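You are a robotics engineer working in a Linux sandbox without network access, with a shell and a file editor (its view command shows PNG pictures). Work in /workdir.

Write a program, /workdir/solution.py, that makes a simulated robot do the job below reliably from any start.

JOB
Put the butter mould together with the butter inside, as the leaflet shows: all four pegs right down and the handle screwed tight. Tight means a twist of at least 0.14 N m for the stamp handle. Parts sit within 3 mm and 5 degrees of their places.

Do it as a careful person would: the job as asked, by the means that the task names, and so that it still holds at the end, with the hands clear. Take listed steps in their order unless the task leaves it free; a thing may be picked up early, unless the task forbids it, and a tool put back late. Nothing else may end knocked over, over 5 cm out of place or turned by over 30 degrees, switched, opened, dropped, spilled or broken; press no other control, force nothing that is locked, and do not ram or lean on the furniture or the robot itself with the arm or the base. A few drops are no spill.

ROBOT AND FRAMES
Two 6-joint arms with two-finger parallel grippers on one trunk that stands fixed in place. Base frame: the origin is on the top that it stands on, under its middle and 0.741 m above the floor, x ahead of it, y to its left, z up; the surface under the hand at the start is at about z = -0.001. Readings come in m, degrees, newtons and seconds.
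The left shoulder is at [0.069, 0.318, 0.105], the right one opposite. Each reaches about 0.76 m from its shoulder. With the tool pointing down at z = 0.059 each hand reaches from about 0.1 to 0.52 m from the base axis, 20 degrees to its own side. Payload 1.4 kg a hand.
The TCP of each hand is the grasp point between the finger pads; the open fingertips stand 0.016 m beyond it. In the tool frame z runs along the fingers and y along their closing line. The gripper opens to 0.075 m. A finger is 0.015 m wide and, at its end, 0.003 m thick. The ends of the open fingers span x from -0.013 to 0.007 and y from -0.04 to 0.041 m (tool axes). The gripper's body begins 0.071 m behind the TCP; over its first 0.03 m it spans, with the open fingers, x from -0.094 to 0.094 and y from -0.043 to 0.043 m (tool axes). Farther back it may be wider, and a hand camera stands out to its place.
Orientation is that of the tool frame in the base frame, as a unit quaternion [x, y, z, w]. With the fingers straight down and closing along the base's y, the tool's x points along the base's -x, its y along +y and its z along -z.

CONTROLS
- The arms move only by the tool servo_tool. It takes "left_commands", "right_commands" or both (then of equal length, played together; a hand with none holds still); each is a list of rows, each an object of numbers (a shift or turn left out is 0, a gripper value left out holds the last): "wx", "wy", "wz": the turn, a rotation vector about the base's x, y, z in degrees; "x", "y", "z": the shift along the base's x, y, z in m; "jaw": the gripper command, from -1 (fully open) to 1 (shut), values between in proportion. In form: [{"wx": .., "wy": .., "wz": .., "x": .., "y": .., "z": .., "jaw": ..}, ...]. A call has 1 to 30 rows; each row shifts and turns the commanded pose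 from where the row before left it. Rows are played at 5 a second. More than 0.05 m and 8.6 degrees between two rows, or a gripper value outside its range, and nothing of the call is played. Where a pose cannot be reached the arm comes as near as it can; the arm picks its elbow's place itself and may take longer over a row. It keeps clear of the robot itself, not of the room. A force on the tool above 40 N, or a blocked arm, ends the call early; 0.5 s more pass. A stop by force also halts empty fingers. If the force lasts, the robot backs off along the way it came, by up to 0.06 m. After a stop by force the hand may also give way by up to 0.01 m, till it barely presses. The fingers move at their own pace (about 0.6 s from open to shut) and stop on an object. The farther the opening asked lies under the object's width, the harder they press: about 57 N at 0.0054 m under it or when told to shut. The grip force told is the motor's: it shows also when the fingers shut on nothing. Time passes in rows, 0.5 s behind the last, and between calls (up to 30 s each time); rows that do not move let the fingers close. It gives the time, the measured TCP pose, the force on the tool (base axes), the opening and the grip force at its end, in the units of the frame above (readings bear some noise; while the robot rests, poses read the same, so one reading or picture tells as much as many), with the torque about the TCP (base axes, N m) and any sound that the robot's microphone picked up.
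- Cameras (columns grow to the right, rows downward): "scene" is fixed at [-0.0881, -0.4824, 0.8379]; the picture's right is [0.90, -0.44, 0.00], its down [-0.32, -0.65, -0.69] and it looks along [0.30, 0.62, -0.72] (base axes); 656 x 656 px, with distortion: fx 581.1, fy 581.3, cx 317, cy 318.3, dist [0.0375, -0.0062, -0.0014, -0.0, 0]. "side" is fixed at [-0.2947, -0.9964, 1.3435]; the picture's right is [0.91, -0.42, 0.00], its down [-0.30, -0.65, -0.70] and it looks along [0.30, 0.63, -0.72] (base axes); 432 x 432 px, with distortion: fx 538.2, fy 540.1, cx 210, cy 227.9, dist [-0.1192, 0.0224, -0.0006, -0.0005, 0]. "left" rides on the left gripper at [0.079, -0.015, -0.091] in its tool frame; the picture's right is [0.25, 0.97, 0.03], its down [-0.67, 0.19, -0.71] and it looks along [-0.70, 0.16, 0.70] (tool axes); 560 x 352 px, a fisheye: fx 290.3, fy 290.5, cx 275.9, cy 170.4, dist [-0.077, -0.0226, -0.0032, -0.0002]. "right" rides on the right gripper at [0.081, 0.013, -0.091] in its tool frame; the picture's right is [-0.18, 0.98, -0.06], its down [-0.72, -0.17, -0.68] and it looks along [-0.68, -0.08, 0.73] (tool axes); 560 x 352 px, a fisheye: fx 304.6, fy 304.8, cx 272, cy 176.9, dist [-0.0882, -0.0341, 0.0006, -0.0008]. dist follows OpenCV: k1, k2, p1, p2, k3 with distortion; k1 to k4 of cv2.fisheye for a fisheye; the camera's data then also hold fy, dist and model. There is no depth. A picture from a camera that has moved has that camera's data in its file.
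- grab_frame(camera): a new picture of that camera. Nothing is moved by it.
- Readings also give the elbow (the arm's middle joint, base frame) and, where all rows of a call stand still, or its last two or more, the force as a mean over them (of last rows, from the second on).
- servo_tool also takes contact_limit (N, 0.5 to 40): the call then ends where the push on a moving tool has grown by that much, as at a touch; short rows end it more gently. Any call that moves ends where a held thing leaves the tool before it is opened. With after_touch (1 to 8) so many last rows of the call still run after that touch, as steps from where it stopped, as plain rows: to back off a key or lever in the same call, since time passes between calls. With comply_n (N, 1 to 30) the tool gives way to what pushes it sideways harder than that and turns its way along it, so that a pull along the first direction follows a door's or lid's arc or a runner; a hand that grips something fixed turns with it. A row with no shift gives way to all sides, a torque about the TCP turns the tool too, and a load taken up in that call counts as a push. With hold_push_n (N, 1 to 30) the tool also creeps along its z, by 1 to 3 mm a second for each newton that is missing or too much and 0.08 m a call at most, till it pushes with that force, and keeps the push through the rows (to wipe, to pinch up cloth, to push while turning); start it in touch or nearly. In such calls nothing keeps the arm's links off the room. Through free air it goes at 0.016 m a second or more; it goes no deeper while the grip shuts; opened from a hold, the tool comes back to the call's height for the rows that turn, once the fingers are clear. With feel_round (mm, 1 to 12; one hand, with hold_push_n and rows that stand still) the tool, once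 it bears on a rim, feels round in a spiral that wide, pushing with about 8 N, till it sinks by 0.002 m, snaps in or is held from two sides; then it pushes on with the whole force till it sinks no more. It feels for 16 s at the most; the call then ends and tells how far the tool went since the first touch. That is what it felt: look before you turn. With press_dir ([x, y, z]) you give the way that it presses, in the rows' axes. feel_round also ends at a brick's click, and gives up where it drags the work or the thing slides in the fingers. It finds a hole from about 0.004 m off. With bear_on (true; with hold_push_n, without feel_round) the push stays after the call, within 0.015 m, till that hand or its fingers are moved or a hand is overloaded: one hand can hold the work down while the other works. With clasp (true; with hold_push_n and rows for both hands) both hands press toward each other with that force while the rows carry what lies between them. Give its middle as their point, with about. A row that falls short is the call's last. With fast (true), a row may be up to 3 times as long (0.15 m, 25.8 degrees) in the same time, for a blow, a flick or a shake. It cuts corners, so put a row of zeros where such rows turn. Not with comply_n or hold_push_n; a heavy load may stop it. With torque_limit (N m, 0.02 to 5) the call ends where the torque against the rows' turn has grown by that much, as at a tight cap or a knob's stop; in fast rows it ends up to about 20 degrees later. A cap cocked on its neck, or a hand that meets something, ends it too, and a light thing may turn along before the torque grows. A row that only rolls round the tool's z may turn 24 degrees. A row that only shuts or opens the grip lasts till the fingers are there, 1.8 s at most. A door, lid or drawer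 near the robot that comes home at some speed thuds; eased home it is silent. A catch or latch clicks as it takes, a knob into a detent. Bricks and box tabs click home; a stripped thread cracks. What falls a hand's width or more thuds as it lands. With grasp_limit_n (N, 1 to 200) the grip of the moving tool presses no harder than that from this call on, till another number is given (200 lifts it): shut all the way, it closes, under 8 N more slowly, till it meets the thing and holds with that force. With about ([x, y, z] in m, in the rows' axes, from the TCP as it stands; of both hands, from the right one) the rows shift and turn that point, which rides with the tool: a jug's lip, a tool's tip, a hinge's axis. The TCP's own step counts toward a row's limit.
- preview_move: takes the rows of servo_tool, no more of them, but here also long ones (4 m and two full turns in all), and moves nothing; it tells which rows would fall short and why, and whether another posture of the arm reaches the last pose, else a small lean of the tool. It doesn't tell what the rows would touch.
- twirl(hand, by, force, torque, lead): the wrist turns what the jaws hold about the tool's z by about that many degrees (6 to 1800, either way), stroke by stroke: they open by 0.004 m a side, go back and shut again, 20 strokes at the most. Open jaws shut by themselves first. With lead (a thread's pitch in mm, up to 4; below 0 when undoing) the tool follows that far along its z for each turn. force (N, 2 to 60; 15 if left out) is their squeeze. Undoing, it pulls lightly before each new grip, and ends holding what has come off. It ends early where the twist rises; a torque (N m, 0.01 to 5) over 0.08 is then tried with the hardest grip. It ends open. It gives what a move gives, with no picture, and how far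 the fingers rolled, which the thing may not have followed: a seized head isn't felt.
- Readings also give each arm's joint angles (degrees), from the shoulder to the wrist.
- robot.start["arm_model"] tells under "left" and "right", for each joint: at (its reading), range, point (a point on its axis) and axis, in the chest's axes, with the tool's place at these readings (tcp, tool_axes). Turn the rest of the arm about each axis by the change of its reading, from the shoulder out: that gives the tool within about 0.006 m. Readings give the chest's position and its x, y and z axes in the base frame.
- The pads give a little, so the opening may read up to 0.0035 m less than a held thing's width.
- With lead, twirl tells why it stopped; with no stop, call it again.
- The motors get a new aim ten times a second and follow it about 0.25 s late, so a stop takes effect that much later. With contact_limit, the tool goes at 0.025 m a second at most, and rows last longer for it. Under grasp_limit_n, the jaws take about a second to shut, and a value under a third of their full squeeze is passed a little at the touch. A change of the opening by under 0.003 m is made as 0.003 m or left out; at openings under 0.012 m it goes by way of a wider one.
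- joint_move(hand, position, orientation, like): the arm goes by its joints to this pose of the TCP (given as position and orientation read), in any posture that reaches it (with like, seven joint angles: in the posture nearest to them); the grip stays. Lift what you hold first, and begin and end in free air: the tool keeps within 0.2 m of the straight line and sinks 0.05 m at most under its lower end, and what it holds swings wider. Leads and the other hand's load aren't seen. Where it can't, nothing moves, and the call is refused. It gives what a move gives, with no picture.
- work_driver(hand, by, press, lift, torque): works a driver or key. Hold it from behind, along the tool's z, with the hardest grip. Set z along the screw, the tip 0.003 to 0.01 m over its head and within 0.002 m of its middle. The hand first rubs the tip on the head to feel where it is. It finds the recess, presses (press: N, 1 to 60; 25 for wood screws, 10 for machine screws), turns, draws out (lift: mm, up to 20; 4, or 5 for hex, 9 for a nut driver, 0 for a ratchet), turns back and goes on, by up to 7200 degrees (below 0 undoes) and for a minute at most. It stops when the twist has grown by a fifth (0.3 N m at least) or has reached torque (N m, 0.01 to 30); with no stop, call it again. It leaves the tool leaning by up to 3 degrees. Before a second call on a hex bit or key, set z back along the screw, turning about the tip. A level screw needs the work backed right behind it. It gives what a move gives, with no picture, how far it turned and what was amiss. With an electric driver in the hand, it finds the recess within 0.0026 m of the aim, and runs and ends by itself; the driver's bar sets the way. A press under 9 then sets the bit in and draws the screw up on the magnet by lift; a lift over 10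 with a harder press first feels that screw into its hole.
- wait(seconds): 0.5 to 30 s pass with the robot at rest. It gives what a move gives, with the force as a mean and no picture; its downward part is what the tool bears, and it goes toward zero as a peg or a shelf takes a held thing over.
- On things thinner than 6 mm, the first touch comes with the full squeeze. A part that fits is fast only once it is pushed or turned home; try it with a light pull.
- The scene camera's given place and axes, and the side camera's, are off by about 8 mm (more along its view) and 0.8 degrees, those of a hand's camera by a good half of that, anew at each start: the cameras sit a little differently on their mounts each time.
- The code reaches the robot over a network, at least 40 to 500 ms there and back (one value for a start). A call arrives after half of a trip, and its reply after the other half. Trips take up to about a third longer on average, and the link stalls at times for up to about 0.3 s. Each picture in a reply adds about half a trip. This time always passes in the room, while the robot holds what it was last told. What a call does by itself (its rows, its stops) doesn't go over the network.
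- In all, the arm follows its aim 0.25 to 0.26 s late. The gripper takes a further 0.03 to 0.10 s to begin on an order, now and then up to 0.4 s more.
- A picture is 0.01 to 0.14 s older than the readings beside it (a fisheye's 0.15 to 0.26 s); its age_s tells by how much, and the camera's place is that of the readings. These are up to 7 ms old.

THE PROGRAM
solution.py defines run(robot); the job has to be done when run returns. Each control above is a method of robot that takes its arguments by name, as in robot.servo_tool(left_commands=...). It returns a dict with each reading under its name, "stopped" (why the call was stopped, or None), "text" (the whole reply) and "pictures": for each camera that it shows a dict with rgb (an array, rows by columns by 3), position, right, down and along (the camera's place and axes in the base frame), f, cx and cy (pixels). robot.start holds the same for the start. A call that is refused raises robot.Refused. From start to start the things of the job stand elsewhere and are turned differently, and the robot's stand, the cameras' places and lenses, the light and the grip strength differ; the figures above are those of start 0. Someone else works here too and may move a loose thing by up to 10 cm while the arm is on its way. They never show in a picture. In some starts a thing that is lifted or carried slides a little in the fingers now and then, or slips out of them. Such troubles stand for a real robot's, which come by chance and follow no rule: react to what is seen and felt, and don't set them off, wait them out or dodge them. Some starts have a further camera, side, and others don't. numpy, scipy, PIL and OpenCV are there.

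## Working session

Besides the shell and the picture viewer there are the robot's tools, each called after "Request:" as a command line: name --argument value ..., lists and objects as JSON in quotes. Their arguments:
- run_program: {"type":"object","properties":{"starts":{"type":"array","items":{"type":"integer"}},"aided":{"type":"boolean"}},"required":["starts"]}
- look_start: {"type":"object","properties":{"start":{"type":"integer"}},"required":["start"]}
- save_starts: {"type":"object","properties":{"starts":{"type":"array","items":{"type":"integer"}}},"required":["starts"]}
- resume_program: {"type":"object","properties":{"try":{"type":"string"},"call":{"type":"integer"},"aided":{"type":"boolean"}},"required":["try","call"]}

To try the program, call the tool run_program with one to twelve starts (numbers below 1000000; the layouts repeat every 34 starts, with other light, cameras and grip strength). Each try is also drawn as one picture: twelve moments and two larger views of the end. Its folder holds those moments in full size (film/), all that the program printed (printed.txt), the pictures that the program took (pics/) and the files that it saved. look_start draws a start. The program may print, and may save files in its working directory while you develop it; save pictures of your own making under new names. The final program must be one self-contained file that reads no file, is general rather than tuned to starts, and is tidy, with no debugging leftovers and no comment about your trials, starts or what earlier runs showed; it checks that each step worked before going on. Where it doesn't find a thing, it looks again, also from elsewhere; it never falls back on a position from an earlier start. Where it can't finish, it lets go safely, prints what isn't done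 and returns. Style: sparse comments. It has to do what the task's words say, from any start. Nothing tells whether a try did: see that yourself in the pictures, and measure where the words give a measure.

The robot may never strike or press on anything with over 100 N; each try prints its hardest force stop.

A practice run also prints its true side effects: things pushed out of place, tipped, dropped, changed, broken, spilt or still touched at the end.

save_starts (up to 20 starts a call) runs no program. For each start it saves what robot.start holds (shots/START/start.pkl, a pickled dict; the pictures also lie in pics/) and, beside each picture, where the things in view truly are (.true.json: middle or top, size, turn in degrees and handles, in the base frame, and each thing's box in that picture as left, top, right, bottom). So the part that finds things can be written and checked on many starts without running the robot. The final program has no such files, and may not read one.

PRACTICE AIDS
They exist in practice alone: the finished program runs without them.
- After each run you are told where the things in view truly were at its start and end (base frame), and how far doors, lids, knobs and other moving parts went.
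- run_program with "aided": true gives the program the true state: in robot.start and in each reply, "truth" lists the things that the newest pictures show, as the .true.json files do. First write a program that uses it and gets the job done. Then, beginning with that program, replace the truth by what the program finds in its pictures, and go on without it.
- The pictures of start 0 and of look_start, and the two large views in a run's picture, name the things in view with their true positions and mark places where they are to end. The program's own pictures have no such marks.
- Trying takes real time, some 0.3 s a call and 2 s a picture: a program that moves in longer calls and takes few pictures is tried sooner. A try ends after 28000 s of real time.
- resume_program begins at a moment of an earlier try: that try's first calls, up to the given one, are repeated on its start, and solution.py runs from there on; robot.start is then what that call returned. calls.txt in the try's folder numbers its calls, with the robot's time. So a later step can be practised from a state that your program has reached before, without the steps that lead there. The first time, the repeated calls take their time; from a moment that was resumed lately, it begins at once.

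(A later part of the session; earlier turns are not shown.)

```bash
cd /workdir && cat src/c_fit.py src/g_scene.py src/h_search.py
```

```text
# ---------------------------------------------------------------- fitting shapes to pictures

class Node:
    """A frame in a tree that hangs from the camera. A fit may move it within its spread (mm and degrees)."""

    def __init__(self, parent, T, shape=None, spread=None, margin=0.0, traced=True):
        self.parent, self.T, self.prior = parent, T.copy(), T.copy()
        self.shape, self.margin, self.traced = shape, margin, traced
        self.spread = None if spread is None else np.maximum(np.resize(np.repeat(spread, 6 // len(spread)), 6), 1e-3)
        self.support = self.count = 0

    def chain(self):
        return (self.parent.chain() if self.parent else []) + [self]

    def seen(self):
        return self.parent.seen() @ self.T if self.parent else self.T


def unhidden(points, nodes, owner):
    free = np.ones(len(points), bool)
    for other in nodes:
        if other.shape and other is not owner and free.any():
            back = inv(other.seen())
            free[free] = ~other.shape.hides(back[:3, 3], apply(back, points[free]), other.margin - 0.1)
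    return free


def trace(picture, node, nodes, step=4.0):
    """The visible edge points of a node in the camera's axes."""
    T = node.seen()
    points, normals, outline, edge = node.shape.edges(inv(T)[:3, 3], step / picture.f)
    points, normals = apply(T, points), normals @ T[:3, :3].T
    keep = picture.project(points)[1]
    keep[keep] = unhidden(points[keep] - 0.6 * unit(points[keep]), nodes, node)
    return points[keep], normals[keep], outline[keep], edge[keep]


def find_edges(picture, points, normals, reach, count=4):
    """The strongest steps in colour across each edge point: offsets in pixels, and weights."""
    rays = unit(points)
    pitch = 0.5 if reach < 6 else 1.0
    across = np.arange(-reach - 2, reach + 2.1, pitch)
    lines = rays[:, None] + across[:, None] * normals[:, None] / picture.f
    along = np.cross(rays, normals)[:, None] * 1.5 / picture.f
    (before, _), (level, inside), (after, _) = [picture.sample(picture.smooth, lines + k * along) for k in (-1, 0, 1)]
    level = (before + level + after) / 3
    slope = norm(np.gradient(level, pitch, axis=1))
    a, b, c = slope[:, :-2], slope[:, 1:-1], slope[:, 2:]
    peak = (b > a) & (b >= c) & inside[:, :-2] & inside[:, 2:]
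    place = across[1:-1] + pitch * 0.5 * (a - c) / np.minimum(a - 2 * b + c, -1e-6) * peak
    contrast = ((slope - norm(after - before) / 3).clip(0) / (level.mean(-1) + 30))[:, 1:-1] * peak
    weight = contrast ** 2 / (contrast ** 2 + 0.06 ** 2) * (0.6 + contrast.clip(0, 0.4))
    best = np.argsort(-weight, 1)[:, :count]
    return np.take_along_axis(place, best, 1), np.take_along_axis(weight, best, 1)


def fit(picture, nodes, reaches=(10, 5, 3), step=4.0):
    """Moves the nodes until their edges lie on the picture's. Each node is left with its share of edges found."""
    free = [n for n in nodes if n.spread is not None]
    traced = [n for n in nodes if n.shape and n.traced]
    stiffness = np.concatenate([n.spread for n in free]) ** -2.0
    for reach in reaches:
        parts = [trace(picture, n, nodes, step) for n in traced]
        owner = np.concatenate([np.full(len(p[0]), i) for i, p in enumerate(parts)])
        points, normals, outline, edge = [np.concatenate(a) for a in zip(*parts)]
        if len(points) < 5:
            return
        places, weights = find_edges(picture, points, normals, reach)
        weights *= np.where(outline, 1, 0.6)[:, None]
        pull = normals * (picture.f / norm(points))[:, None]
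        J = np.zeros((len(points), 6 * len(free)))
        for k, node in enumerate(free):
            rows = np.isin(owner, [i for i, n in enumerate(traced) if node in n.chain()])
            T = node.seen()
            J[rows, 6 * k:6 * k + 3] = pull[rows] @ T[:3, :3]
            J[rows, 6 * k + 3:6 * k + 6] = np.cross(points[rows] - T[:3, 3], pull[rows]) @ T[:3, :3] * RAD
        home = np.concatenate([offset(n.T, n.prior) for n in free])
        d = np.zeros(len(home))
        for width in np.geomspace(reach / 2, max(reach / 6, 0.7), 8):
            miss = places - (J @ d)[:, None]
            share = weights * np.exp(-0.5 * (miss / width) ** 2)
            share /= share.sum(1, keepdims=True) + 0.15
            trust = share.sum(1) / (1 + width ** 2)
            aim = (share * places).sum(1) / (share.sum(1) + 1e-9)
            H = J.T @ (J * trust[:, None]) + np.diag(stiffness)
            d = np.linalg.solve(H, J.T @ (trust * aim) + stiffness * home)
        scatter = np.linalg.inv(H)
        for k, node in enumerate(free):
            node.T = node.T @ twist(d[6 * k:6 * k + 6])
            node.scatter = scatter[6 * k:6 * k + 6, 6 * k:6 * k + 6]
    found = (weights * (np.abs(miss) < 1.3)).max(1) > 0.2
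    for i, node in enumerate(traced):
        rows = (owner == i) & outline
        node.count = int(rows.sum())
        node.support = found[rows].sum() / (node.count + 1)
        rows = owner == i  #DEV
        node.dbg = (points[rows], normals[rows], edge[rows], aim[rows], share.sum(1)[rows], (J @ d)[rows], found[rows])  #DEV


# ---------------------------------------------------------------- the things on the table

def level(shift, yaw, give=0.0):
    """Spread of a thing that stands on a level face."""
    return shift, shift, give, give, give, yaw


class Thing:
    """T is its pose on what carries it: another thing, an arm, or the table (None)."""

    def __init__(self, kind, T, parent=None, spread=None):
        self.kind, self.shape = kind, SHAPES[kind]
        self.rest(parent, T, spread)

    def rest(self, parent, T, spread=None):
        """From now on the thing is expected within a spread of this pose."""
        self.parent, self.T, self.expected, self.spread = parent, T, T, spread

    def world(self):
        return self.parent.world() @ self.T if self.parent else self.T

    def centre(self):
        return apply(self.world(), self.shape.centre)

    def root(self):
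        return self.parent.root() if isinstance(self.parent, Thing) else self


class View:
    """A picture, and how the arms stood when it was taken."""

    def __init__(self, data, arms, arm=None):
        self.picture, self.arm = Picture(data), arm
        if arm:
            self.read, self.way, self.width, self.slack = arm.read, arm.way, arm.width, arm.slack
        else:
            self.slack = pose(Z * ERROR_MEAN[4, 2])
        self.postures = [(a, a.q, a.width) for a in arms]
        self.paints = None

    def mount(self):
        return self.arm.mount if self.arm else pose()

    def unslacked(self):
        if not self.arm:
            return self.picture.pose
        return true_pose(self.arm.hand, self.arm.errors, self.arm.angles(self.read) - PLAY * self.way)

    def eye(self):
        return self.slack @ self.unslacked() @ self.mount()


def gripper(tool, width, traced=False):
    fingers = [Node(tool, pose(Y * s * width / 2), FINGERS[s], margin=0 if traced else 1.2, traced=traced) for s in SIGNS]
    return [tool, Node(tool, pose(), PALM, traced=False)] + fingers


class Match:
    """Fits the things named in spreads to a view, starting from guesses. The other things only hide them."""

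    def __init__(self, view, things, spreads, doubt, reaches, guesses=()):
        self.view, self.spreads = view, spreads
        tool = Node(None, inv(view.mount()))
        self.slack = Node(tool, pose(), spread=doubt)
        self.nodes = {view.arm: tool, None: Node(self.slack, inv(view.slack @ view.unslacked()))}
        pivots = [self.slack]

        def node(thing):
            if thing not in self.nodes:
                if isinstance(thing, Arm):
                    self.nodes[thing] = Node(node(None), thing.world())
                else:
                    T = guesses[thing] if thing in guesses else thing.T
                    about = pose(PAD if thing.parent is view.arm is not None else apply(T, thing.shape.centre))
                    pivots.append(Node(node(thing.parent), about, spread=spreads.get(thing)))
                    if thing.parent and thing not in guesses:
                        pivots[-1].prior = thing.expected @ inv(T) @ about
                    self.nodes[thing] = Node(pivots[-1], inv(about) @ T, thing.shape, margin=2 * (thing not in spreads),
                                             traced=thing in spreads)
            return self.nodes[thing]

        shapes = [node(t) for t in things] + (gripper(tool, view.width) if view.arm else [])
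        fit(view.picture, pivots + shapes, reaches)

    def pose(self, thing):
        return self.nodes[thing].parent.T @ self.nodes[thing].T

    def support(self, *things):
        """The share of the things' outlines that the picture shows."""
        nodes = [self.nodes[t] for t in things]
        return sum(n.support * (n.count + 1) for n in nodes) / (sum(n.count for n in nodes) + 4)

    def tool(self):
        return inv(self.slack.T @ self.nodes[None].T)

    def accept(self):
        for thing in self.spreads:
            thing.T = self.pose(thing)
        self.view.slack = self.tool() @ inv(self.view.unslacked())


class Scene:
    def __init__(self, robot):
        self.robot = robot
        self.arms = [Arm(robot, hand) for hand in HANDS]
        self.things, self.walls = [], np.zeros((0, 3))
        self.random = np.random.default_rng(0)
        for arm in self.arms:
            data = robot.start["pictures"].get(arm.hand) or robot.grab_frame(camera=arm.hand)["pictures"][arm.hand]
            arm.mount = inv(arm.read) @ Picture(data).pose

    def view(self, camera):
        arm = next((a for a in self.arms if a.hand == camera), None)
        return View(self.robot.grab_frame(camera=camera)["pictures"][camera], self.arms, arm)

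    def family(self, root):
        return sorted((t for t in self.things if t.root() is root), key=lambda t: t is not root)

    def other(self, arm):
        return self.arms[arm is self.arms[0]]

    def inland(self, points):
        """How far points are from where a wall may stand."""
        return -(points[..., :2] @ self.walls[:, :2].T + self.walls[:, 2]).max(-1, initial=-130)

    def distance(self, points, ignore=(), table=True):
        """How far points are from the walls, from the table and from the things."""
        result = np.minimum(points[..., 2] + 130 * (not table), self.inland(points))
        for thing in self.things:
            if thing not in ignore:
                shape, local = thing.shape, apply(inv(thing.world()), points)
                near = norm(local - local.clip(shape.points.min(0), shape.points.max(0))) < result
                result[near] = np.minimum(result[near], shape.gap(local[near]))
        return result

    def clearance(self, arm, q, width, ignore=(), load=None, beside=None):
        """The least room round the arm and round points that it carries. The other arm is as it is, or as beside."""
        (centres, radii), other, ignore = arm.balls(q, width), self.other(arm), [*ignore, arm.held]
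        far, far_radii = other.balls((other.q if beside is None else beside)[None], other.width)
        rooms = [(self.distance(centres[:, :-2], ignore) - radii[:-2]).min(1), 2 * arm.own_room(q, centres, radii),
                 (norm(centres[:, :, None] - far) - radii[:, None] - far_radii).min((1, 2)) - 8]
        if load is not None:
            points = np.array([apply(T, load) for T in arm.place(q)])
            own = norm(points[:, :, None] - centres[:, None, -5:]) - radii[-5:]
            rooms += [self.distance(points, ignore).min(1), STAND.distance(points).min(1) + 10, own.min((1, 2))]
        return np.min(rooms, 0)

    def route(self, arm, goal, margin=25):
        """Joint angles that lead to the goal with room to spare, or None."""
        def raised(q, by):
            return np.clip(q + (0, -by, 0, by, 0, 0), np.minimum(LOW, q), np.maximum(HIGH - 1, q))

        def tucked(q):
            return TUCKED + q * (1, 0, 0, 0, 0, 1)

        start = arm.q
        lifts = sorted(itertools.product((0, 7, 15, 28), repeat=2), key=sum)
        paths = [[start, raised(start, a), raised(goal, b), goal] for a, b in lifts]
        paths += [[*path[:2], tucked(start), tucked(goal), *path[2:]] for path in paths]
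        detours = (start + goal) / 2 + self.random.normal((0, -15, 0, 0, 0, 0), (25, 15, 20, 20, 25, 40), (120, 6))
        paths += [[start, q, goal] for q in detours.clip(LOW + 3, HIGH - 3)]
        best, chosen = -0.6 * margin, None
        for tried, path in enumerate(paths):
            q = np.vstack([np.linspace(a, b, int(abs(b - a).max() / 3) + 2) for a, b in zip(path, path[1:])])
            room = self.clearance(arm, arm.bounded(q), arm.width, load=arm.cargo())
            room = np.min([room, 10 * arm.spare(q)[:, 2] + 60, 2 * outreach(arm.hand, q) - 150], 0)
            gone = np.r_[0, np.cumsum(abs(np.diff(q, axis=0)).max(1))]
            needed = np.minimum(np.minimum(room[0] + 0.5 * gone, room[-1] + 0.5 * (gone[-1] - gone)) - 2, margin)
            spare = (room - needed).min()
            if spare > best and room.min() > min(room[0], room[-1], 8) - 2:
                best, chosen = spare, np.array(path[1:])
            if best >= -margin * (tried > 30):
                break
        return chosen

    def travel(self, arm, goal, margin=25):
        for extra in (0, 20):
            path = self.route(arm, goal, margin + extra)
            if path is None and goal is not arm.parking:
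                self.park(arm)
                path = self.route(arm, goal, margin + extra)
            if path is None:
                log("NOWAY", arm.q, goal, self.clearance(arm, np.array([arm.q, goal]), arm.width, load=arm.cargo()))  #DEV
                raise Trouble("there is no free way for the arm")
            done = arm.follow(path, 22 if arm.held or extra else 32)
            arm.slack = pose()
            if done:
                return
        raise Trouble("the arm is stopped on its way")

    def park(self, arm):
        if abs(arm.q - arm.bounded(arm.parking)).max() > 5:
            self.travel(arm, arm.parking)

    def viewpoints(self, arm, target, near, count):
        """Postures from which the hand's camera sees a point past the fingers, the close and steep ones first."""
        def gazes():
            tools = forward(arm.hand, q + arm.errors[0])
            return (tools @ arm.mount)[:, :3, 3], tools[:, :3, :3] @ unit(np.array([-0.5, 0, 1]))

        q = self.random.uniform((0, -50, -62, -75, -60, -112), (0, 60, 65, -5, 60, 112), (30000, 6))
        eyes, gaze = gazes()
        hits = eyes + gaze * (target - eyes)[:, 2:] / gaze[:, 2:]
        q[:, 0] = (heading(target - FOOT[arm.hand]) - heading((hits - FOOT[arm.hand]).T) + 180) % 360 - 180
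        eyes, gaze = gazes()
        rays, far = unit(target - eyes), norm(target - eyes)
        ahead = (rays * gaze).sum(1)
        good = (ahead > 0.96) & (far > near) & (rays[:, 2] < -0.45) & (eyes[:, 2] > 190) & (abs(q[:, 0]) < 130)
        q = q[good][np.argsort((far + 400 * rays[:, 2] - 2500 * ahead)[good])][:4 * count]
        q = q[(arm.spare(q).min(1) > 0) & (outreach(arm.hand, q) > 100)]
        return q[self.clearance(arm, q, 75, load=arm.cargo()) > 50][:count] if len(q) else q


# ---------------------------------------------------------------- finding things by colour and outline

# Mean and spread of (log red/green, log green/blue, log green), and how far each follows the table's tint.
PAINTS = {
    "table": ((-0.26, 0.18, 4.65), (0.06, 0.05, 0.4), 1.0),
    "pale": ((0.05, 0.31, 5.0), (0.07, 0.11, 0.4), 0.5),
    "red": ((0.34, 0.41, 4.2), (0.11, 0.14, 0.5), 0.4),
    "dark": ((0.15, 0.25, 3.45), (0.1, 0.14, 0.5), 0.4),
    "white": ((-0.02, 0.06, 5.35), (0.05, 0.06, 0.25), 0.4),
    "black": ((-0.05, -0.02, 3.9), (0.07, 0.09, 0.6), 0.4),
}


def paint_shares(view):
    """For each pixel, how likely each paint is."""
    if view.paints is None:
        red, green, blue = np.log(view.picture.smooth + 12).transpose(2, 0, 1)
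        tint = np.dstack([red - green, green - blue, green])
        grid = np.mgrid[0:720:12, -700:700:12, 0:1].reshape(3, 1, -1).T
        samples, inside = view.picture.sample(tint, apply(inv(view.eye()), grid))
        samples = samples[inside & (samples[..., 0] < -0.1) & (samples[..., 1] > -0.02) & (samples[..., 2] > 3.9)]
        cast = np.median(samples, 0) - PAINTS["table"][0] if len(samples) > 20 else np.zeros(3)
        odds = np.dstack([(1 + norm((tint - mean - follows * cast) / spread) ** 2 / 8) ** -5.5 / np.prod(spread)
                          for mean, spread, follows in PAINTS.values()])
        share = dict(zip(PAINTS, (odds / odds.sum(-1, keepdims=True)).transpose(2, 0, 1)))
        share["brown"] = share["pale"] + share["red"]
        darker = (cv2.morphologyEx(blue, cv2.MORPH_CLOSE, np.ones((61, 61))) - blue - 0.1) * 4
        share["print"] = (share["brown"] + share["dark"]) * darker.clip(0, 1)
        share["paper"] = (share["white"] + share["pale"]) * (1 - darker.clip(0, 1))
        view.paints = {paint: values.astype(np.float16) for paint, values in share.items()}
    return view.paints


def fill(image, corners, value):
    cv2.fillConvexPoly(image, cv2.convexHull((corners * 8).clip(-3e4, 3e4).astype(np.int32)), value, shift=3)


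def unexplained(view, things, paints):
    """The shares of some paints, less what these things and the arms account for."""
    picture, back = view.picture, inv(view.eye())
    masks = np.ones((len(paints),) + picture.rgb.shape[:2], np.uint8)
    for thing in things:
        for solid in thing.shape.solids:
            points = np.vstack([solid.points, solid.points[solid.ends].mean(1)])
            pixels, inside = picture.project(apply(back @ thing.world(), points))
            for mask, paint in zip(masks[1:], paints[1:]):
                if inside.any() and (paint == solid.paint or thing.kind == "leaflet"):
                    fill(mask, pixels, 0)
    for arm, q, width in view.postures:
        if arm is not view.arm:
            centres, radii = arm.balls(q[None], width)
            for centre, radius in zip(apply(back, centres[0]), radii):
                pixel, inside = picture.project(centre)
                for mask in masks[1:] if inside else ():
                    cv2.circle(mask, pixel.astype(int).tolist(), int(picture.f * radius / norm(centre)), 0, -1)
    for node in gripper(Node(None, inv(view.mount())), view.width)[1:] if view.arm else ():
        for solid, mask in itertools.product(node.shape.solids, masks):
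            fill(mask, picture.project(apply(node.seen(), solid.points))[0], 0)
    masks = cv2.erode(np.dstack(masks), np.ones((5, 5), np.uint8))
    return np.dstack([paint_shares(view)[paint] for paint in paints]).astype(np.float32) * masks


def proposals(view, family, others, spots, yaws, tile=150):
    """Slides the painted silhouette of a family over tiles of the table. Gives (score, move), the best first."""
    solids = [(apply(t.world(), s.points), s.paint) for t in family for s in t.shape.solids]
    points = np.vstack([p for p, _ in solids])
    middle = (points.min(0) + points.max(0)) / 2
    radius = norm(points - middle).max()
    centres = np.array([p.mean(0) for p, _ in solids])
    prints = [(apply(family[0].T, corners), "print") for corners in PRINTS if family[0].kind == "leaflet"]
    paints = ["table"] + sorted({paint for _, paint in solids + prints})
    shares, eye, pitch = unexplained(view, others, paints), view.eye(), max(radius / 24, 2.5)
    found = []
    for spot in np.c_[spots, np.full(len(spots), middle[2])]:
        above = eye[:3, 3] - spot
        if above[2] < max(0.3 * norm(above), points[:, 2].max() - middle[2] + 25):
            continue
        half = int(min(radius * norm(above) / above[2], 1.6 * radius) / pitch) + 4
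        span = np.arange(-half - int(tile / 2 / pitch) - 1, half + int(tile / 2 / pitch) + 2) * pitch
        plane = np.dstack([*np.meshgrid(span, span), np.zeros((len(span),) * 2)]) + spot
        patch, inside = view.picture.sample(shares, apply(inv(eye), plane))
        patch *= inside[..., None]
        if (patch[half:-half, half:-half, 1:].sum(-1) > 0.5).sum() < 12:
            continue
        for yaw in yaws:
            turned = turn(Z * yaw) @ pose(-middle)
            label = np.zeros((2 * half + 1,) * 2, np.uint8)
            order = np.argsort(2 * centres[:, 2] - norm(apply(turned, centres) - above))
            for p, paint in [solids[i] for i in order] + prints:
                p = apply(turned, p)
                shadow = above[:2] + (p - above)[:, :2] * above[2] / (above[2] - p[:, 2:])
                fill(label, shadow / pitch + half, paints.index(paint))
            body = label > 0
            rim = (cv2.dilate(label, np.ones((7, 7), np.uint8)) > 0) & ~body
            body, rim = body / body.sum(), rim / (rim.sum() + 1)
            template = np.dstack([0.2 * rim - body] + [body * (0.3 + 0.7 * (label == k)) - rim for k in range(1, len(paints))])
            if prints:
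                paper, printed = [(label == k) / ((label == k).sum() + 1) for k in (1, 2)]
                template = np.dstack([template[..., 0], 0.5 * paper - 0.3 * printed - 0.1 * rim, 0.8 * (printed - paper)])
            _, score, _, (u, v) = cv2.minMaxLoc(cv2.matchTemplate(patch, template.astype(np.float32), cv2.TM_CCORR))
            found.append((score, pose(spot + (span[u + half], span[v + half], 0)) @ turned))
    return sorted(found, key=lambda item: -item[0])
```

```bash
cd /workdir && cat src/i_survey.py
```

```text
# ---------------------------------------------------------------- looking round

TABLE = np.array([(x, y) for x in range(50, 810, 150) for y in range(-750, 760, 150)])
GROUND = np.mgrid[-200:900:12, -900:900:12, 0:1].T[0]
HAUNTS = np.array([(x, y, 15) for x in range(60, 620, 180) for y in range(-630, 640, 180)])
YAWS = {"leaflet": range(0, 360, 12), "board": range(0, 180, 10), "rack": range(0, 360, 10), "jar": [0],
        "peg holder": range(0, 180, 10), "handle": range(0, 360, 20), "peg": range(0, 360, 15)}
FIXED, RAW, TUNED = (5, 0.5), (8, 3), (1.5, 0.4)  # how far off a camera's pose may be
WIDE, NARROW = (18, 10, 5, 3), (8, 4, 3)
IN_HAND = np.array([1.2, 0.4, 0.8, 0.7, 2, 0.7])

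# The poses in which a part rests on a level face.
RESTS = {
    "long side": [pose()],
    "end piece": [pose()],
    "peg": [pose(Z * 7) @ turn(Y * 90) @ pose(-Z * 34)],
    "butter": [pose()],
    "stamp": [pose()],
    "handle": [pose(Z * 16.2) @ turn(Y * 85) @ pose(-Z * 25), pose()],
}


def fallen(kind):
    """The poses in which a part may have come to lie or lean, on the table or on something low."""
    poses = [turn(X * lean) for lean in (0, -30, 30, -62, 62, 90)] if kind in PLATES else RESTS[kind]
    return [pose(Z * (height - apply(T, SHAPES[kind].points)[:, 2].min())) @ T for T in poses for height in (0, 21)]


def assemblage(kind):
    """A thing as it rests on the table, with what it holds."""
    root = Thing(kind, pose())
    if kind == "rack":
        return [root] + [Thing(plate, pose((0, y, 10)), root, (4, 0.6, 0.3, 2, 0.3, 0.7)) for plate, y, _ in SLOTS]
    if kind == "peg holder":
        return [root] + [Thing("peg", pose((x, 0, 6)), root, (0.7, 0.7, 0.3, 1.2, 1.2, 0)) for x in (-69, -23, 23, 69)]
    return [root]


def around(point):
    return point[:2] + np.array(list(itertools.product((-65, 65), repeat=2)))


def leeway(root, shift, yaw):
    """A loose part may lie on something. What has been found level is taken to stay so."""
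    give = min(shift, 3) * (root.kind in RESTS)
    tilt = give * (abs(root.T[2, :3]).max() < 0.9999)
    return shift, shift, give, tilt, tilt, yaw


class Lookout(Scene):
    def __init__(self, robot):
        super().__init__(robot)
        self.tuned = []
        self.board = None
        balls = [arm.balls(arm.q[None], arm.width) for arm in self.arms]
        rings = [ring(r + 20, 0) + c for centres, radii in balls for c, r in zip(centres[0], radii)]
        self.ground = np.vstack(rings + [ring(125, 0) + foot for foot in FOOT.values()])[:, :2]

    def doubt(self, view):
        return FIXED if not view.arm else TUNED if view.arm in self.tuned else RAW

    def make_way(self, arm):
        if not self.other(arm).held:
            self.park(self.other(arm))

    def note_table(self, view):
        """Widens the known part of the table by what a view shows. Beyond it there may be a wall."""
        share, inside = view.picture.sample(paint_shares(view)["table"].astype(np.float32), apply(inv(view.eye()), GROUND))
        seen = inside & (share > 0.7) & (unit(view.eye()[:3, 3] - GROUND)[..., 2] > 0.3)
        self.ground = np.vstack([self.ground, GROUND[cv2.erode(seen.astype(np.uint8), np.ones((3, 3))) > 0, :2]])
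        self.walls = ConvexHull(self.ground).equations
        return view

    def sweep(self):
        """Pictures of the whole table, from high above it and from the fixed cameras."""
        def roomy(q):
            return self.clearance(arm, q[None], 75)[0] > 10

        views = []
        for camera, data in self.robot.start["pictures"].items():
            self.note_table(View(data, self.arms, next((a for a in self.arms if a.hand == camera), None)))
        for arm in self.arms:
            arm.parking = TUCKED + arm.q * (1, 0, 0, 0, 0, 1)
            arm.follow([arm.parking])
            self.note_table(self.view(arm.hand))
        for arm in self.arms:
            for swing, width in ((-65, 75), (-25, 8), (15, 75), (55, 30)):
                postures = TUCKED + arm.outward * np.array([(swing - less, 0, 0, 0, 30, -90) for less in (0, 15, 30)])
                for q in list(filter(roomy, postures))[:1]:
                    arm.open(width)
                    self.travel(arm, q)
                    views.append(self.note_table(self.view(arm.hand)))
            arm.open()
            arm.parking = next(filter(roomy, TUCKED + np.outer(range(65, -11, -15), np.eye(6)[0]) * arm.outward), arm.parking)
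            log("parking", arm.parking, len(views))  #DEV
            self.park(arm)
        return views + [self.note_table(self.view(camera)) for camera in self.robot.start["pictures"] if camera not in HANDS]

    def fit_mount(self, arm, views):
        """Corrects the hand camera's place by where it sees the fingers."""
        def tools(mount, reaches):
            for view in views:
                nodes = gripper(Node(None, inv(mount), spread=(4, 0.2)), view.width, traced=True)
                fit(view.picture, nodes, reaches)
                yield nodes[2].support + nodes[3].support, nodes[0]

        best = max(tools(arm.mount, (30, 20, 10, 5, 3)), key=lambda item: item[0])[1].T
        shifts = [offset(best, tool.T) for _, tool in tools(inv(best), (5, 3, 3))]
        arm.mount = inv(best @ twist(np.median(shifts, 0)))

    def face(self, point, near):
        """Turns a hand's camera on a point from a new place. Gives the arm, or None."""
        for arm in sorted(self.tuned or self.arms, key=lambda a: (not a.held, norm(FOOT[a.hand] - point))):
            self.make_way(arm)
            if not arm.held and arm.width < 70:
                arm.open()
            for q in sorted(self.viewpoints(arm, point, near, 12), key=lambda q: abs(norm(q - arm.q) - 40)):
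                if self.route(arm, q, 40) is not None:
                    self.travel(arm, q, 40)
                    return arm
        return None

    def glimpse(self, point, near):
        arm = self.face(point, near)
        return [self.view(arm.hand)] if arm else []

    def find(self, views, family, spots, least, yaws=None, rests=None):
        """Moves the family to where the views show it best. Tells whether they do."""
        root, others = family[0], [t for t in self.things if t not in family]
        before, leads = root.T, []
        for view, root.T in itertools.product(views, rests or RESTS.get(root.kind, [before])):
            found = proposals(view, family, others, spots, yaws or YAWS.get(root.kind, range(0, 180, 12)))
            leads += [(score, move @ root.T, view) for score, move in found[:3]]
        best = None
        top = (0, 0)  #DEV
        for score, root.T, view in sorted(leads, key=lambda lead: -lead[0])[:12]:
            for askew in (False, True) if rests else (False,):
                spreads = {**dict.fromkeys(family), root: level(15, 8, 10) if askew else leeway(root, 15, 8)}
                match = Match(view, others + family, spreads, self.doubt(view), (14, 8, 5, 3))
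                merit = score + match.support(*family) - 0.08 * askew
                top = max(top, (score, match.support(*family)), key=sum)  #DEV
                if merit > least:
                    least, best = merit, match
        root.T = before
        if best:
            best.accept()
        log("find", root.kind, bool(best), "%.2f+%.2f" % top, root.centre(), best and best.view.arm and best.view.arm.hand, error(root))  #DEV
        return best is not None

    def confirm(self, family, **options):
        """Tells whether a closer view shows the family at the same place."""
        root = family[0]
        for _ in range(2):
            before = root.centre()
            views = self.glimpse(before, 190 + root.shape.radius)
            if self.find(views, family, [before[:2]], 1.2, **options) and norm(root.centre() - before) < 35:
                return True
        return False

    def hunt(self, family, points, **options):
        """Looks at one point after the other until the family is found."""
        return any(self.find(self.glimpse(point, 250 + family[0].shape.radius), family, around(point), 1.2, **options)
                   and self.confirm(family, **options) for point in points)

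    def seek(self, root):
        """Finds a thing again that was moved or has fallen."""
        last = root.centre() * (1, 1, 0) + Z * 20
        points = [last] * 3 + sorted(HAUNTS, key=lambda point: norm(point - last))
        options = dict(rests=fallen(root.kind)) if root.kind in RESTS else dict(yaws=range(-40, 41, 8))
        if not self.hunt(self.family(root), points, **options):
            raise Trouble(f"the {root.kind} is not to be found")

    def discover(self, views, kind):
        family = assemblage(kind)
        if not (self.find(views, family, TABLE, 1.15) and self.confirm(family) or self.hunt(family, sorted(HAUNTS, key=norm) * 2)):
            raise Trouble(f"the {kind} is not to be found")
        self.things += family
        return family[0]

    def sight_board(self, arm, reaches):
        """The readings, the tool's pose as seen from the board, and its weights. None if the board is not seen."""
        view, board = self.view(arm.hand), self.board
        match = Match(view, self.things, {board: None}, (12, 4), reaches)
        if match.support(board) < 0.65:
            if not self.find([view], [board], around(board.centre()), 1.35, range(-40, 41, 8)):
                return None
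            match = Match(view, self.things, {board: None}, (12, 4), (6, 3))
        scatter = match.slack.scatter + np.diag([0.4] * 3 + [0.15] * 3) ** 2
        return view.read, view.way, inv(board.T) @ match.tool(), np.linalg.inv(np.linalg.cholesky(scatter))

    def tune(self, arm):
        """Learns the arm's errors from views of the board. Two odd views in a row mean that the board was moved."""
        board, known = self.board, self.board.T
        self.make_way(arm)
        postures = self.viewpoints(arm, board.centre(), 235, 300)
        postures = postures[np.argsort(-postures[:, 1])[:max((postures[:, 1] > -32).sum(), 60)]]
        sightings, used, odd = [], [], 0
        for _ in range(min(28, len(postures))):
            apart = norm((postures[:, None] - (used or [np.median(postures, 0)])) / (1, 1, 1, 1, 1, 2.5)).min(1)
            used.append(postures[apart.argmax() if used else apart.argmin()])
            path, before = self.route(arm, used[-1], 50), board.centre()
            if path is None or not arm.follow(path):
                continue
            sighting = self.sight_board(arm, (40, 25, 12, 6, 3, 3)[min(len(sightings), 2):])
            if not sighting:
                continue
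            sightings = sightings * bool(norm(board.centre() - before) < 15) + [sighting]
            placed, misfits = arm.calibrate(sightings, board.T, 25)
            log("tune", arm.hand, misfits, placed[:3, 3], arm.errors[0])  #DEV
            odd = (odd + 1) * (misfits[-1] >= max(misfits.max(), 5))
            if misfits.max() > 5 and len(sightings) > 1:
                del sightings[misfits.argmax()]
                if odd == 2:
                    sightings, odd = [sighting], 0
                placed, _ = arm.calibrate(sightings, board.T, 25)
            board.T = placed
            if len(sightings) == 8:
                break
        if len(sightings) > 5:
            if self.tuned and norm(offset(known, board.T)) < 14:
                board.T, _ = arm.calibrate(sightings, known, 0.5)
            self.tuned.append(arm)

    def survey(self):
        views = self.sweep()
        for arm in self.arms:
            self.fit_mount(arm, [view for view in views if view.arm is arm])
        for kind in ("leaflet", "jar", "tile"):
            family = assemblage(kind)
            self.things += family * self.find(views, family, TABLE, 1.25)
        behind = next((t.T[:2, 1] for t in self.things if t.kind == "leaflet"), X[:2])  # the leaflet has its back to the wall
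        self.walls = self.walls[self.walls[:, :2] @ behind > 0.7]
        self.board = self.discover(views, "board")
        for arm in sorted(self.arms, key=lambda a: norm(FOOT[a.hand] - self.board.centre())):
            self.tune(arm)
        if not self.tuned:
            raise Trouble("no hand sees the board well enough")
        for thing in self.things[:-1]:
            self.find(views, [thing], [thing.centre()[:2]], 1.25)
        for kind in ("rack", "peg holder", "butter", "stamp", "handle"):
            self.discover(views, kind)

    def look(self, arm, root, wide=False, loose=()):
        """Updates a thing, what stands on it and what the hand holds from a new picture."""
        view, family, held = self.view(arm.hand), self.family(root), arm.held
        spreads = {t: t.spread for t in family + self.family(held)}
        if root:
            spreads[root] = leeway(root, 6, 3) if wide else leeway(root, 1.5, 0.6)
        spreads.update(loose)
        match = Match(view, self.things, spreads, TUNED, WIDE if wide else NARROW)
        log("look", "%.2f" % match.support(*family), "slack", offset(pose(), match.slack.T), *["| %s %.2f/%d %s" % (t.kind, match.support(t), match.nodes[t].count, offset(t.T, match.pose(t))) for t in spreads if t is root or t is held or t in loose])  #DEV
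        if root and match.support(*family) < 0.5:
            raise Lost(root)
        match.accept()
        arm.slack = view.slack
        if held:
            for enough, tilts in ((0.6, (0, -12, 12)), (0.42, (-24, 24, -36, 36))):
                slides = [pose(PAD + (x, 0, z), rot(Y * tilt)) @ pose(-PAD) @ held.T
                          for x, z, tilt in itertools.product((0, -5, 5), (0, 6), tilts)]
                self.refit(match, held, slides, IN_HAND * (3, 1, 4, 1, 3, 1), enough, 0.17 + 5 / (match.nodes[held].count + 5))
            arm.blind = (arm.blind + 1) * (match.support(held) < 0.42)
            if arm.blind:
                raise Lost(held)
        return match

    def refit(self, match, part, guesses, spread, enough, margin):
        """Unless a match shows enough of a part, moves the part to a guess that the picture shows clearly better."""
        if match.support(part) < enough:
            best = max((Match(match.view, self.things, {part: spread}, None, (12, 6, 3), {part: T}) for T in guesses),
                       key=lambda other: other.support(part))
            log("slide? %s %.2f -> %.2f" % (part.kind, match.support(part), best.support(part)), offset(part.T, best.pose(part)), "TAKEN" * int(best.support(part) > max(match.support(part) + margin, 0.55)))  #DEV
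            if best.support(part) > max(match.support(part) + margin, 0.55):
                part.rest(part.parent, best.pose(part), 1.5 * np.array(part.spread))
                match.nodes[part] = best.nodes[part]
```

```bash
cd /workdir && cat src/e_arm.py
```

```text
# ---------------------------------------------------------------- one arm

LAG = np.array([0.4, 0.95, 0.9, 0.75, 0.75, 0.65])  # a moving joint trails its command by this much
BREAKAWAY = np.array([0.5, 1.0, 1.0, 0.85, 0.8, 0.6])
PLAY = np.array([0.17, 0.06, 0.02, 0.02, 0.05, 0.04])
MOST_LEAD = np.array([1, 1, 1, 5, 5, 2])
STIFFNESS = np.array([80, 80, 80, 10, 10, 10]) * RAD
TUCKED = np.array([0, -14, -14, -8, 0, 0.0])
REST = np.array([0, 25.4, -16.3, -8.4, 0, 0])  # the posture in which the position reads true

# An arm's errors by row: joint zeros, sag per N m, sine and cosine terms, foot, tool, reading at rest.
ERROR_MEAN = np.array([[0, 0, 0, 0, 0, 0], [0, 0.03, 0.02, 0.23, 0.05, 0], [0, 0, 0, 0, 0, 0], [0, 0, 0, 0, 0, 0],
                       [0, 0, 5, 0, -0.5, 0], [0, 0, 0, 0, 0, 0], [0, 0, -5, 0, 0, 0]])
ERROR_SPREAD = np.array([[1, 1.5, 1.5, 4, 4, 4], [0, 0.05, 0.05, 0.15, 0.15, 0], [0.7] * 6, [0.7] * 6,
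                         [2, 2, 6, 0.5, 0.6, 0], [0.6, 0.6, 0.6, 0.2, 0.2, 0.2], [2, 2, 6, 0, 0, 0]])

# Balls (x, y, z, radius) that cover a finger, the rest of the hand, and the links by their number.
FINGER_BALLS = np.array([(2.5, 1, 12, 3), (-5.5, 1.5, 10, 3), (1, 2.5, 2, 4.5), (-12, 3, 2, 4), (0, 4, -11, 5.5),
                         (-21, 4, -7, 4.5), (-30, 6, -17, 6), (-3, 8, -30, 9), (-41, 9, -31, 9), (-55, 13, -48, 12),
                         (-85, 13, -60, 12), (-6, 13, -56, 12), (-30, 13, -52, 12)])
HAND_BALLS = np.array([(x, y, -84, 25) for x in (-18, -70) for y in (-40, 0, 40)]
                      + [(-44, 0, -115, 36), (-44, 0, -160, 38), (10, 0, -118, 14), (45, 0, -110, 16)])
LINK_BALLS = [(3, (68, 0, 0), 46), (3, (0, 0, 74), 48), (2, (-70, 0, 0), 42), (2, (-140, 0, 0), 42),
              (2, (-200, 0, -10), 50), (1, (0, 0, 0), 52), (1, (0, 0, -70), 42), (1, (0, 0, -130), 36),
              (1, (0, 0, -190), 40), (0, (0, 0, 0), 48), (0, (-20, 0, -60), 48)]


class Trouble(Exception):
    pass


class Lost(Trouble):
    def __init__(self, thing):
        super().__init__(f"the {thing.kind} is not where it was")
        self.thing = thing


def true_pose(hand, errors, q):
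    zero, sag, sine, cosine, foot, tool, _ = errors
    q = q + zero + sag * weight_torques(hand, q) + sine * np.sin(q * RAD) + cosine * (np.cos(q * RAD) - 1)
    return pose(FOOT[hand]) @ twist(foot) @ pose(-FOOT[hand]) @ forward(hand, q) @ twist(tool)


def reading_shift(hand, errors):
    return (true_pose(hand, errors, REST) - forward(hand, REST))[:3, 3] + errors[6, :3]


class Arm:
    """Poses are in the base frame, shifted so that the table's top is at z = 0."""

    def __init__(self, robot, hand):
        self.robot, self.hand = robot, hand
        self.outward = 1 if hand == "left" else -1
        self.parking = TUCKED + (65 * self.outward, 0, 0, 0, 0, 0)
        self.errors = ERROR_MEAN
        self.slack = pose()  # what the latest picture adds to the model
        self.way = np.zeros(6)  # where each joint stands in its play
        self.doubt = np.full(6, 0.1)  # variance of the command as it is known here
        self.shy = 5.0  # how far it keeps from the robot's body
        self.load = self.grip_width = 0.0
        self.held = self.grasp = self.mount = None
        self.blind = 0  # how many pictures in a row have not shown what is held
        self.note(robot.start)
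        self.command = self.read

    def note(self, reply):
        self.reply = reply
        position, orientation, width = [reply[f"{self.hand}_{name}"] for name in ("position", "orientation", "width")]
        self.read = pose(np.multiply(position, 1000), Rotation.from_quat(orientation).as_matrix())
        self.width, self.torque = width * 1000, reply[f"{self.hand}_torque"][2]
        self.squeeze = reply[f"{self.hand}_grasp_force"]
        self.shift = reading_shift(self.hand, self.errors)
        self.motors = self.angles(self.read)

    def angles(self, read):
        return inverse(self.hand, pose(-self.shift) @ read)

    @property
    def q(self):
        return self.motors - PLAY * self.way

    def place(self, q):
        return self.slack @ true_pose(self.hand, self.errors, q)

    def world(self):
        return self.place(self.q)

    def solve(self, T):
        zero = self.errors[0]
        q = inverse(self.hand, T) - zero
        for _ in range(3):
            q = inverse(self.hand, T @ np.linalg.inv(self.place(q)) @ forward(self.hand, q + zero)) - zero
        return q

    def reading(self, q):
        return pose(self.shift) @ forward(self.hand, q)

    def spare(self, q):
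        """How far the joints are from their ends. The controller checks them for the pose as read, too."""
        both = np.array([q, inverse(self.hand, self.reading(q))])
        return np.minimum(both - LOW, HIGH - both).min(0)

    def bounded(self, q):
        ends = LOW - (1, 1, 4, 1, 1, 1), HIGH + 1
        return self.angles(forward(self.hand, inverse(self.hand, self.reading(np.clip(q, *ends))).clip(*ends)))

    def reach(self, T):
        """Like solve, but leans the tool outward or draws it inward where the wrist or the elbow is at its end."""
        T, tip = T.copy(), self.held.T[:3, 3] if self.held else PAD
        q = self.solve(T)
        pinned = ((q[..., 1:2] + 30) / 12).clip(0, 1)  # close to the foot, the tip cannot keep its place
        for _ in range(12):
            elbow, wrist = (0.5 - self.spare(q)[..., 2:4]).clip(0, 20).T
            if max(elbow.max(), wrist.max()) < 0.3:
                break
            swing, before = spin(Z, q[..., 0]), T[..., :3, :3] @ tip
            T[..., :3, :3] = swing @ spin(Y, -0.6 * wrist) @ spin(Z, -q[..., 0]) @ T[..., :3, :3]
            T[..., :3, 3] += pinned * (before - T[..., :3, :3] @ tip) + swing[..., 0] * (elbow * np.sign(q[..., 2]))[..., None]
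            q = self.solve(T)
        return q

    def jacobian(self, tip):
        """Motion of a point of the tool for one degree of each joint."""
        places, axes, _ = joint_lines(self.hand, self.q + self.errors[0])
        return np.vstack([np.cross(axes, apply(self.world(), tip) - places).T * RAD, axes.T])

    def strain(self, force):
        """How far the command has to lead the joints for the tool to exert a force."""
        return force @ self.jacobian(PAD)[:3] / RAD / 1000 / STIFFNESS

    def balls(self, q, width):
        fingers = [(FINGER_BALLS + (0, width / 2, 0, 0)) * (1, side, 1, 1) for side in SIGNS]
        local = np.vstack(fingers + [HAND_BALLS, np.r_[apply(self.mount, -8 * Z), 20]])
        tool = self.place(q)
        links = skeleton(self.hand, q + self.errors[0])
        centres = [local[:, :3] @ tool[:, :3, :3].swapaxes(1, 2) + tool[:, None, :3, 3]]
        centres += [(links[:, i, :3] @ np.r_[at, 1])[:, None] for i, at, _ in LINK_BALLS]
        return np.concatenate(centres, 1), np.r_[local[:, 3], [r for *_, r in LINK_BALLS]]

    def own_room(self, q, centres, radii):
        """How far the arm's balls are from the stand and from its own links. The controller also shuns the feet."""
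        hand = slice(0, -len(LINK_BALLS))
        links = norm(centres[:, hand, None] - centres[:, None, -5:]) - radii[hand, None] - radii[-5:]
        stand = STAND.distance(centres[:, :-2]) - radii[:-2]
        feet = norm(self.reading(q)[:, None, :3, 3] - list(FOOT.values())) - 102
        return np.min([links.min((1, 2)), stand.min(1), feet.min(1)], 0) - self.shy

    def cargo(self):
        return apply(self.held.T, self.held.shape.outposts) if self.held else None

    def calibrate(self, sightings, board, spread):
        """Fits the errors to tool poses seen from the board. Returns the board's pose and their misfits."""
        reads, ways, seen, weights = [np.array(a) for a in zip(*sightings)]

        def unpack(x):
            return ERROR_MEAN + ERROR_SPREAD * x[3:].reshape(-1, 6), board @ flat(*x[:2] * spread, 0, x[2] * spread / 5)

        def misfit(x):
            errors, placed = unpack(x)
            q = inverse(self.hand, pose(-reading_shift(self.hand, errors)) @ reads) - PLAY * ways
            D = np.linalg.inv(placed @ seen) @ true_pose(self.hand, errors, q)
            return np.r_[np.einsum("nij,nj->ni", weights, np.c_[D[:, :3, 3], rotvec(D[:, :3, :3])]).ravel(), x]

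        result = least_squares(misfit, np.zeros(3 + ERROR_MEAN.size), method="lm", ftol=1e-3)
        self.errors, board = unpack(result.x)
        self.slack = pose()
        self.note(self.reply)
        return board, norm(result.fun[:6 * len(reads)].reshape(-1, 6))

    def servo(self, rows, **options):
        before = self.motors
        self.note(self.robot.servo_tool(**{f"{self.hand}_commands": rows}, **options))
        self.way = (self.way + (self.motors - before) / 0.17).clip(-1, 1)
        done = not self.reply["stopped"] and "short" not in self.reply["text"]
        if "robot's body" in self.reply["text"]:
            self.shy += np.clip(self.own_room(self.q[None], *self.balls(self.q[None], self.width))[0] + 4, 0, 20)
        if not done:
            self.command, self.doubt = self.read, np.full(6, 0.1 if self.reply["stopped"] else 4.0)
            if not self.reply["stopped"]:
                self.reset()
        if self.held and (self.width < self.grip_width / 2 or self.squeeze < 1):
            raise Lost(self.let_go())
        return done

    def reset(self):
        """A row that fell short leaves the command unknown. A move by the joints sets it anew."""
        with contextlib.suppress(self.robot.Refused):
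            place = {name: self.reply[f"{self.hand}_{name}"] for name in ("position", "orientation")}
            self.note(self.robot.joint_move(hand=self.hand, **place))
            self.doubt = np.full(6, 0.3)

    def play(self, joints, **options):
        """Commands these joint angles, a row each. Tells whether all were played."""
        rows, poses = [], [self.command]
        for T in self.reading(self.bounded(joints)):
            step = np.r_[T[:3, 3] - poses[-1][:3, 3], rotvec(T[:3, :3] @ poses[-1][:3, :3].T)]
            count = int(max(norm(step[:3]) / 48, norm(step[3:]) / 8.4)) + 1
            step /= count
            for rest in range(count - 1, -1, -1):
                rows.append(dict(zip(("x", "y", "z", "wx", "wy", "wz"), np.r_[step[:3] / 1000, step[3:]].tolist())))
                poses.append(pose(T[:3, 3] - rest * step[:3], rot(-rest * step[3:]) @ T[:3, :3]))
        for first in range(0, len(rows), 30):
            self.command = poses[min(first + 30, len(rows))]
            if not self.servo(rows[first:first + 30], **options):
                return False
        return True

    def follow(self, path, pace=30.0, free=True, urge=0.0, **options):
        """Moves through joint angles at pace mm a row, leading each joint by its friction."""
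        corners = np.vstack([self.q, path])
        tools = forward(self.hand, corners)
        steps = []
        for a, b, A, B in zip(corners, corners[1:], tools, tools[1:]):
            d = offset(A, B)
            count = int(max(norm(d[:3]), 4.2 * norm(d[3:]), 4.2 * abs(b - a).max()) / pace) + 1
            steps += list(np.linspace(a, b, count + 1)[1:])
        anchor, lead, run, joints = corners[0], np.zeros(6), np.zeros(6), []
        for q in self.bounded(steps):
            moved = (q - anchor) * (abs(q - anchor) > 0.12)
            run = np.where(moved * run < 0, 0, run) + moved
            anchor, lead = anchor + moved, np.sign(run) * (LAG + PLAY)
            joints += [q + lead] if joints else [corners[0] + lead, q + lead]
        carry = self.strain(Z * self.load)
        if not self.play(np.array(joints + joints[-1:]) + carry + urge, **options):
            return False
        self.way = np.where(abs(run) > 0.8, np.sign(run), self.way)
        if free and self.q[2] > -40:
            most = 0.4 + 2 * np.sqrt(self.doubt)
            surplus = (self.angles(self.command) - self.motors - np.sign(run) * LAG - carry).clip(-most, most)
            gain = self.doubt / (self.doubt + 0.06) * (abs(run) > 1.1 + most)
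            self.command = self.reading(self.angles(self.command) - gain * surplus)
            self.doubt = self.doubt * (1 - gain) + 0.001
            self.surplus = surplus * (gain > 0)  #DEV
        return True

    def line(self, goal, pace=6.0, free=True):
        start = self.world()
        d = offset(start, goal)
        shares = np.linspace(0, 1, int(max(norm(d[:3]), 3 * norm(d[3:])) / pace * 1.1) + 2)[1:]
        return self.follow(self.reach(np.array([start @ twist(d * s) for s in shares])), 1.5 * pace, free)

    def push(self, goal, pace, patience):
        """Works toward a pose in touch with things. Joints that fall behind are led farther."""
        start, urge = self.world(), np.zeros(6)
        d, way = offset(start, goal), unit((goal - start)[:3, 3])
        for share in np.linspace(0, 1, int(norm(d[:3]) / pace) + 2)[1:]:
            aim = start @ twist(d * share)
            q = self.solve(aim)
            for _ in range(patience):
                if not self.follow([q], 3, False, urge):
                    return False
                urge = (urge + 0.8 * (q - self.q) * (abs(q - self.q) > 0.3)).clip(-MOST_LEAD, MOST_LEAD)
                log("  push", self.miss(aim, PAD), urge, self.reply[self.hand + "_force"])  #DEV
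                if (aim - self.world())[:3, 3] @ way < 2.2:
                    break
            else:
                return False
        return True

    def dip(self, tip, depth):
        """The turn of the shoulder that lowers a point of the tool. One joint alone moves it smoothly."""
        return np.eye(6)[1] * depth / -self.jacobian(tip)[2, 1]

    def step(self, change, urge=0.0):
        """Turns some joints by a little. The others are left unstrained, so that their friction holds them."""
        way = np.sign(change)
        aim = np.where(way != 0, self.q + change + way * (BREAKAWAY + PLAY), self.motors)
        aim = aim + self.strain(Z * self.load) + urge
        return self.play(np.array([(self.angles(self.command) + aim) / 2, aim, aim, aim]))

    def miss(self, goal, tip):
        T = self.world()
        return np.r_[apply(goal, tip) - apply(T, tip), rotvec(goal[:3, :3] @ T[:3, :3].T)]

    def settle(self, goal, tolerance, tip=(0, 0, 0), axes=np.eye(3), tries=8):
        """Brings a point of the tool within a tolerance along and about some axes, moving as few joints as will do."""
        scale = np.kron(np.eye(2), axes.T) / np.asarray(tolerance, float)[:, None]
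        urge = np.zeros(6)
        for _ in range(tries):
            miss, J = scale @ self.miss(goal, tip), scale @ self.jacobian(tip)
            if abs(miss).max() < 1:
                return True
            options, spare = [], self.spare(self.q).clip(0)
            ends = np.where(self.q < (LOW + HIGH) / 2, (-spare, HIGH - self.q), (LOW - self.q, spare))
            for chosen in list(itertools.product((0, 1), repeat=6))[1:]:
                A = J * chosen
                change = np.linalg.solve(A.T @ A + 0.02 * np.eye(6), A.T @ miss)
                change = change.clip(*ends) * chosen
                options.append((norm(miss - A @ change) ** 2 + 0.15 ** 2 * (A * A).sum(), change))
            before, change = self.q, min(options, key=lambda option: option[0])[1]
            if not self.step(change, urge):
                break
            short = before + change - self.q
            urge = (urge + 0.5 * short * (abs(short) > 0.25)).clip(-0.7, 0.7)
        return abs(scale @ self.miss(goal, tip)).max() < 1

    def open(self, width=75.0, rows=2, **options):
        self.servo([{"jaw": float(np.clip(1 - width / 37.5, -1, 1))}] * rows, **options)

    def grip(self, force=200, width=0.0):
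        self.open(width, 4, grasp_limit_n=force)
        self.grip_width = self.width

    def grip_softly(self, width):
        """The opening bounds the squeeze, since the force limit may be passed at the touch."""
        wide = min(self.width, width + 12)
        for under in (1.2, 1.7, 2.2, 2.7, 3.3, 4):
            self.open(wide)
            self.grip(5, width - under)
            log("soft", self.width, self.squeeze)  #DEV
            if self.squeeze > 3.7:
                return

    def let_go(self):
        part, self.held, self.load, self.blind = self.held, None, 0.0, 0
        if part and part.parent is self:
            part.rest(None, part.world())
        return part
```

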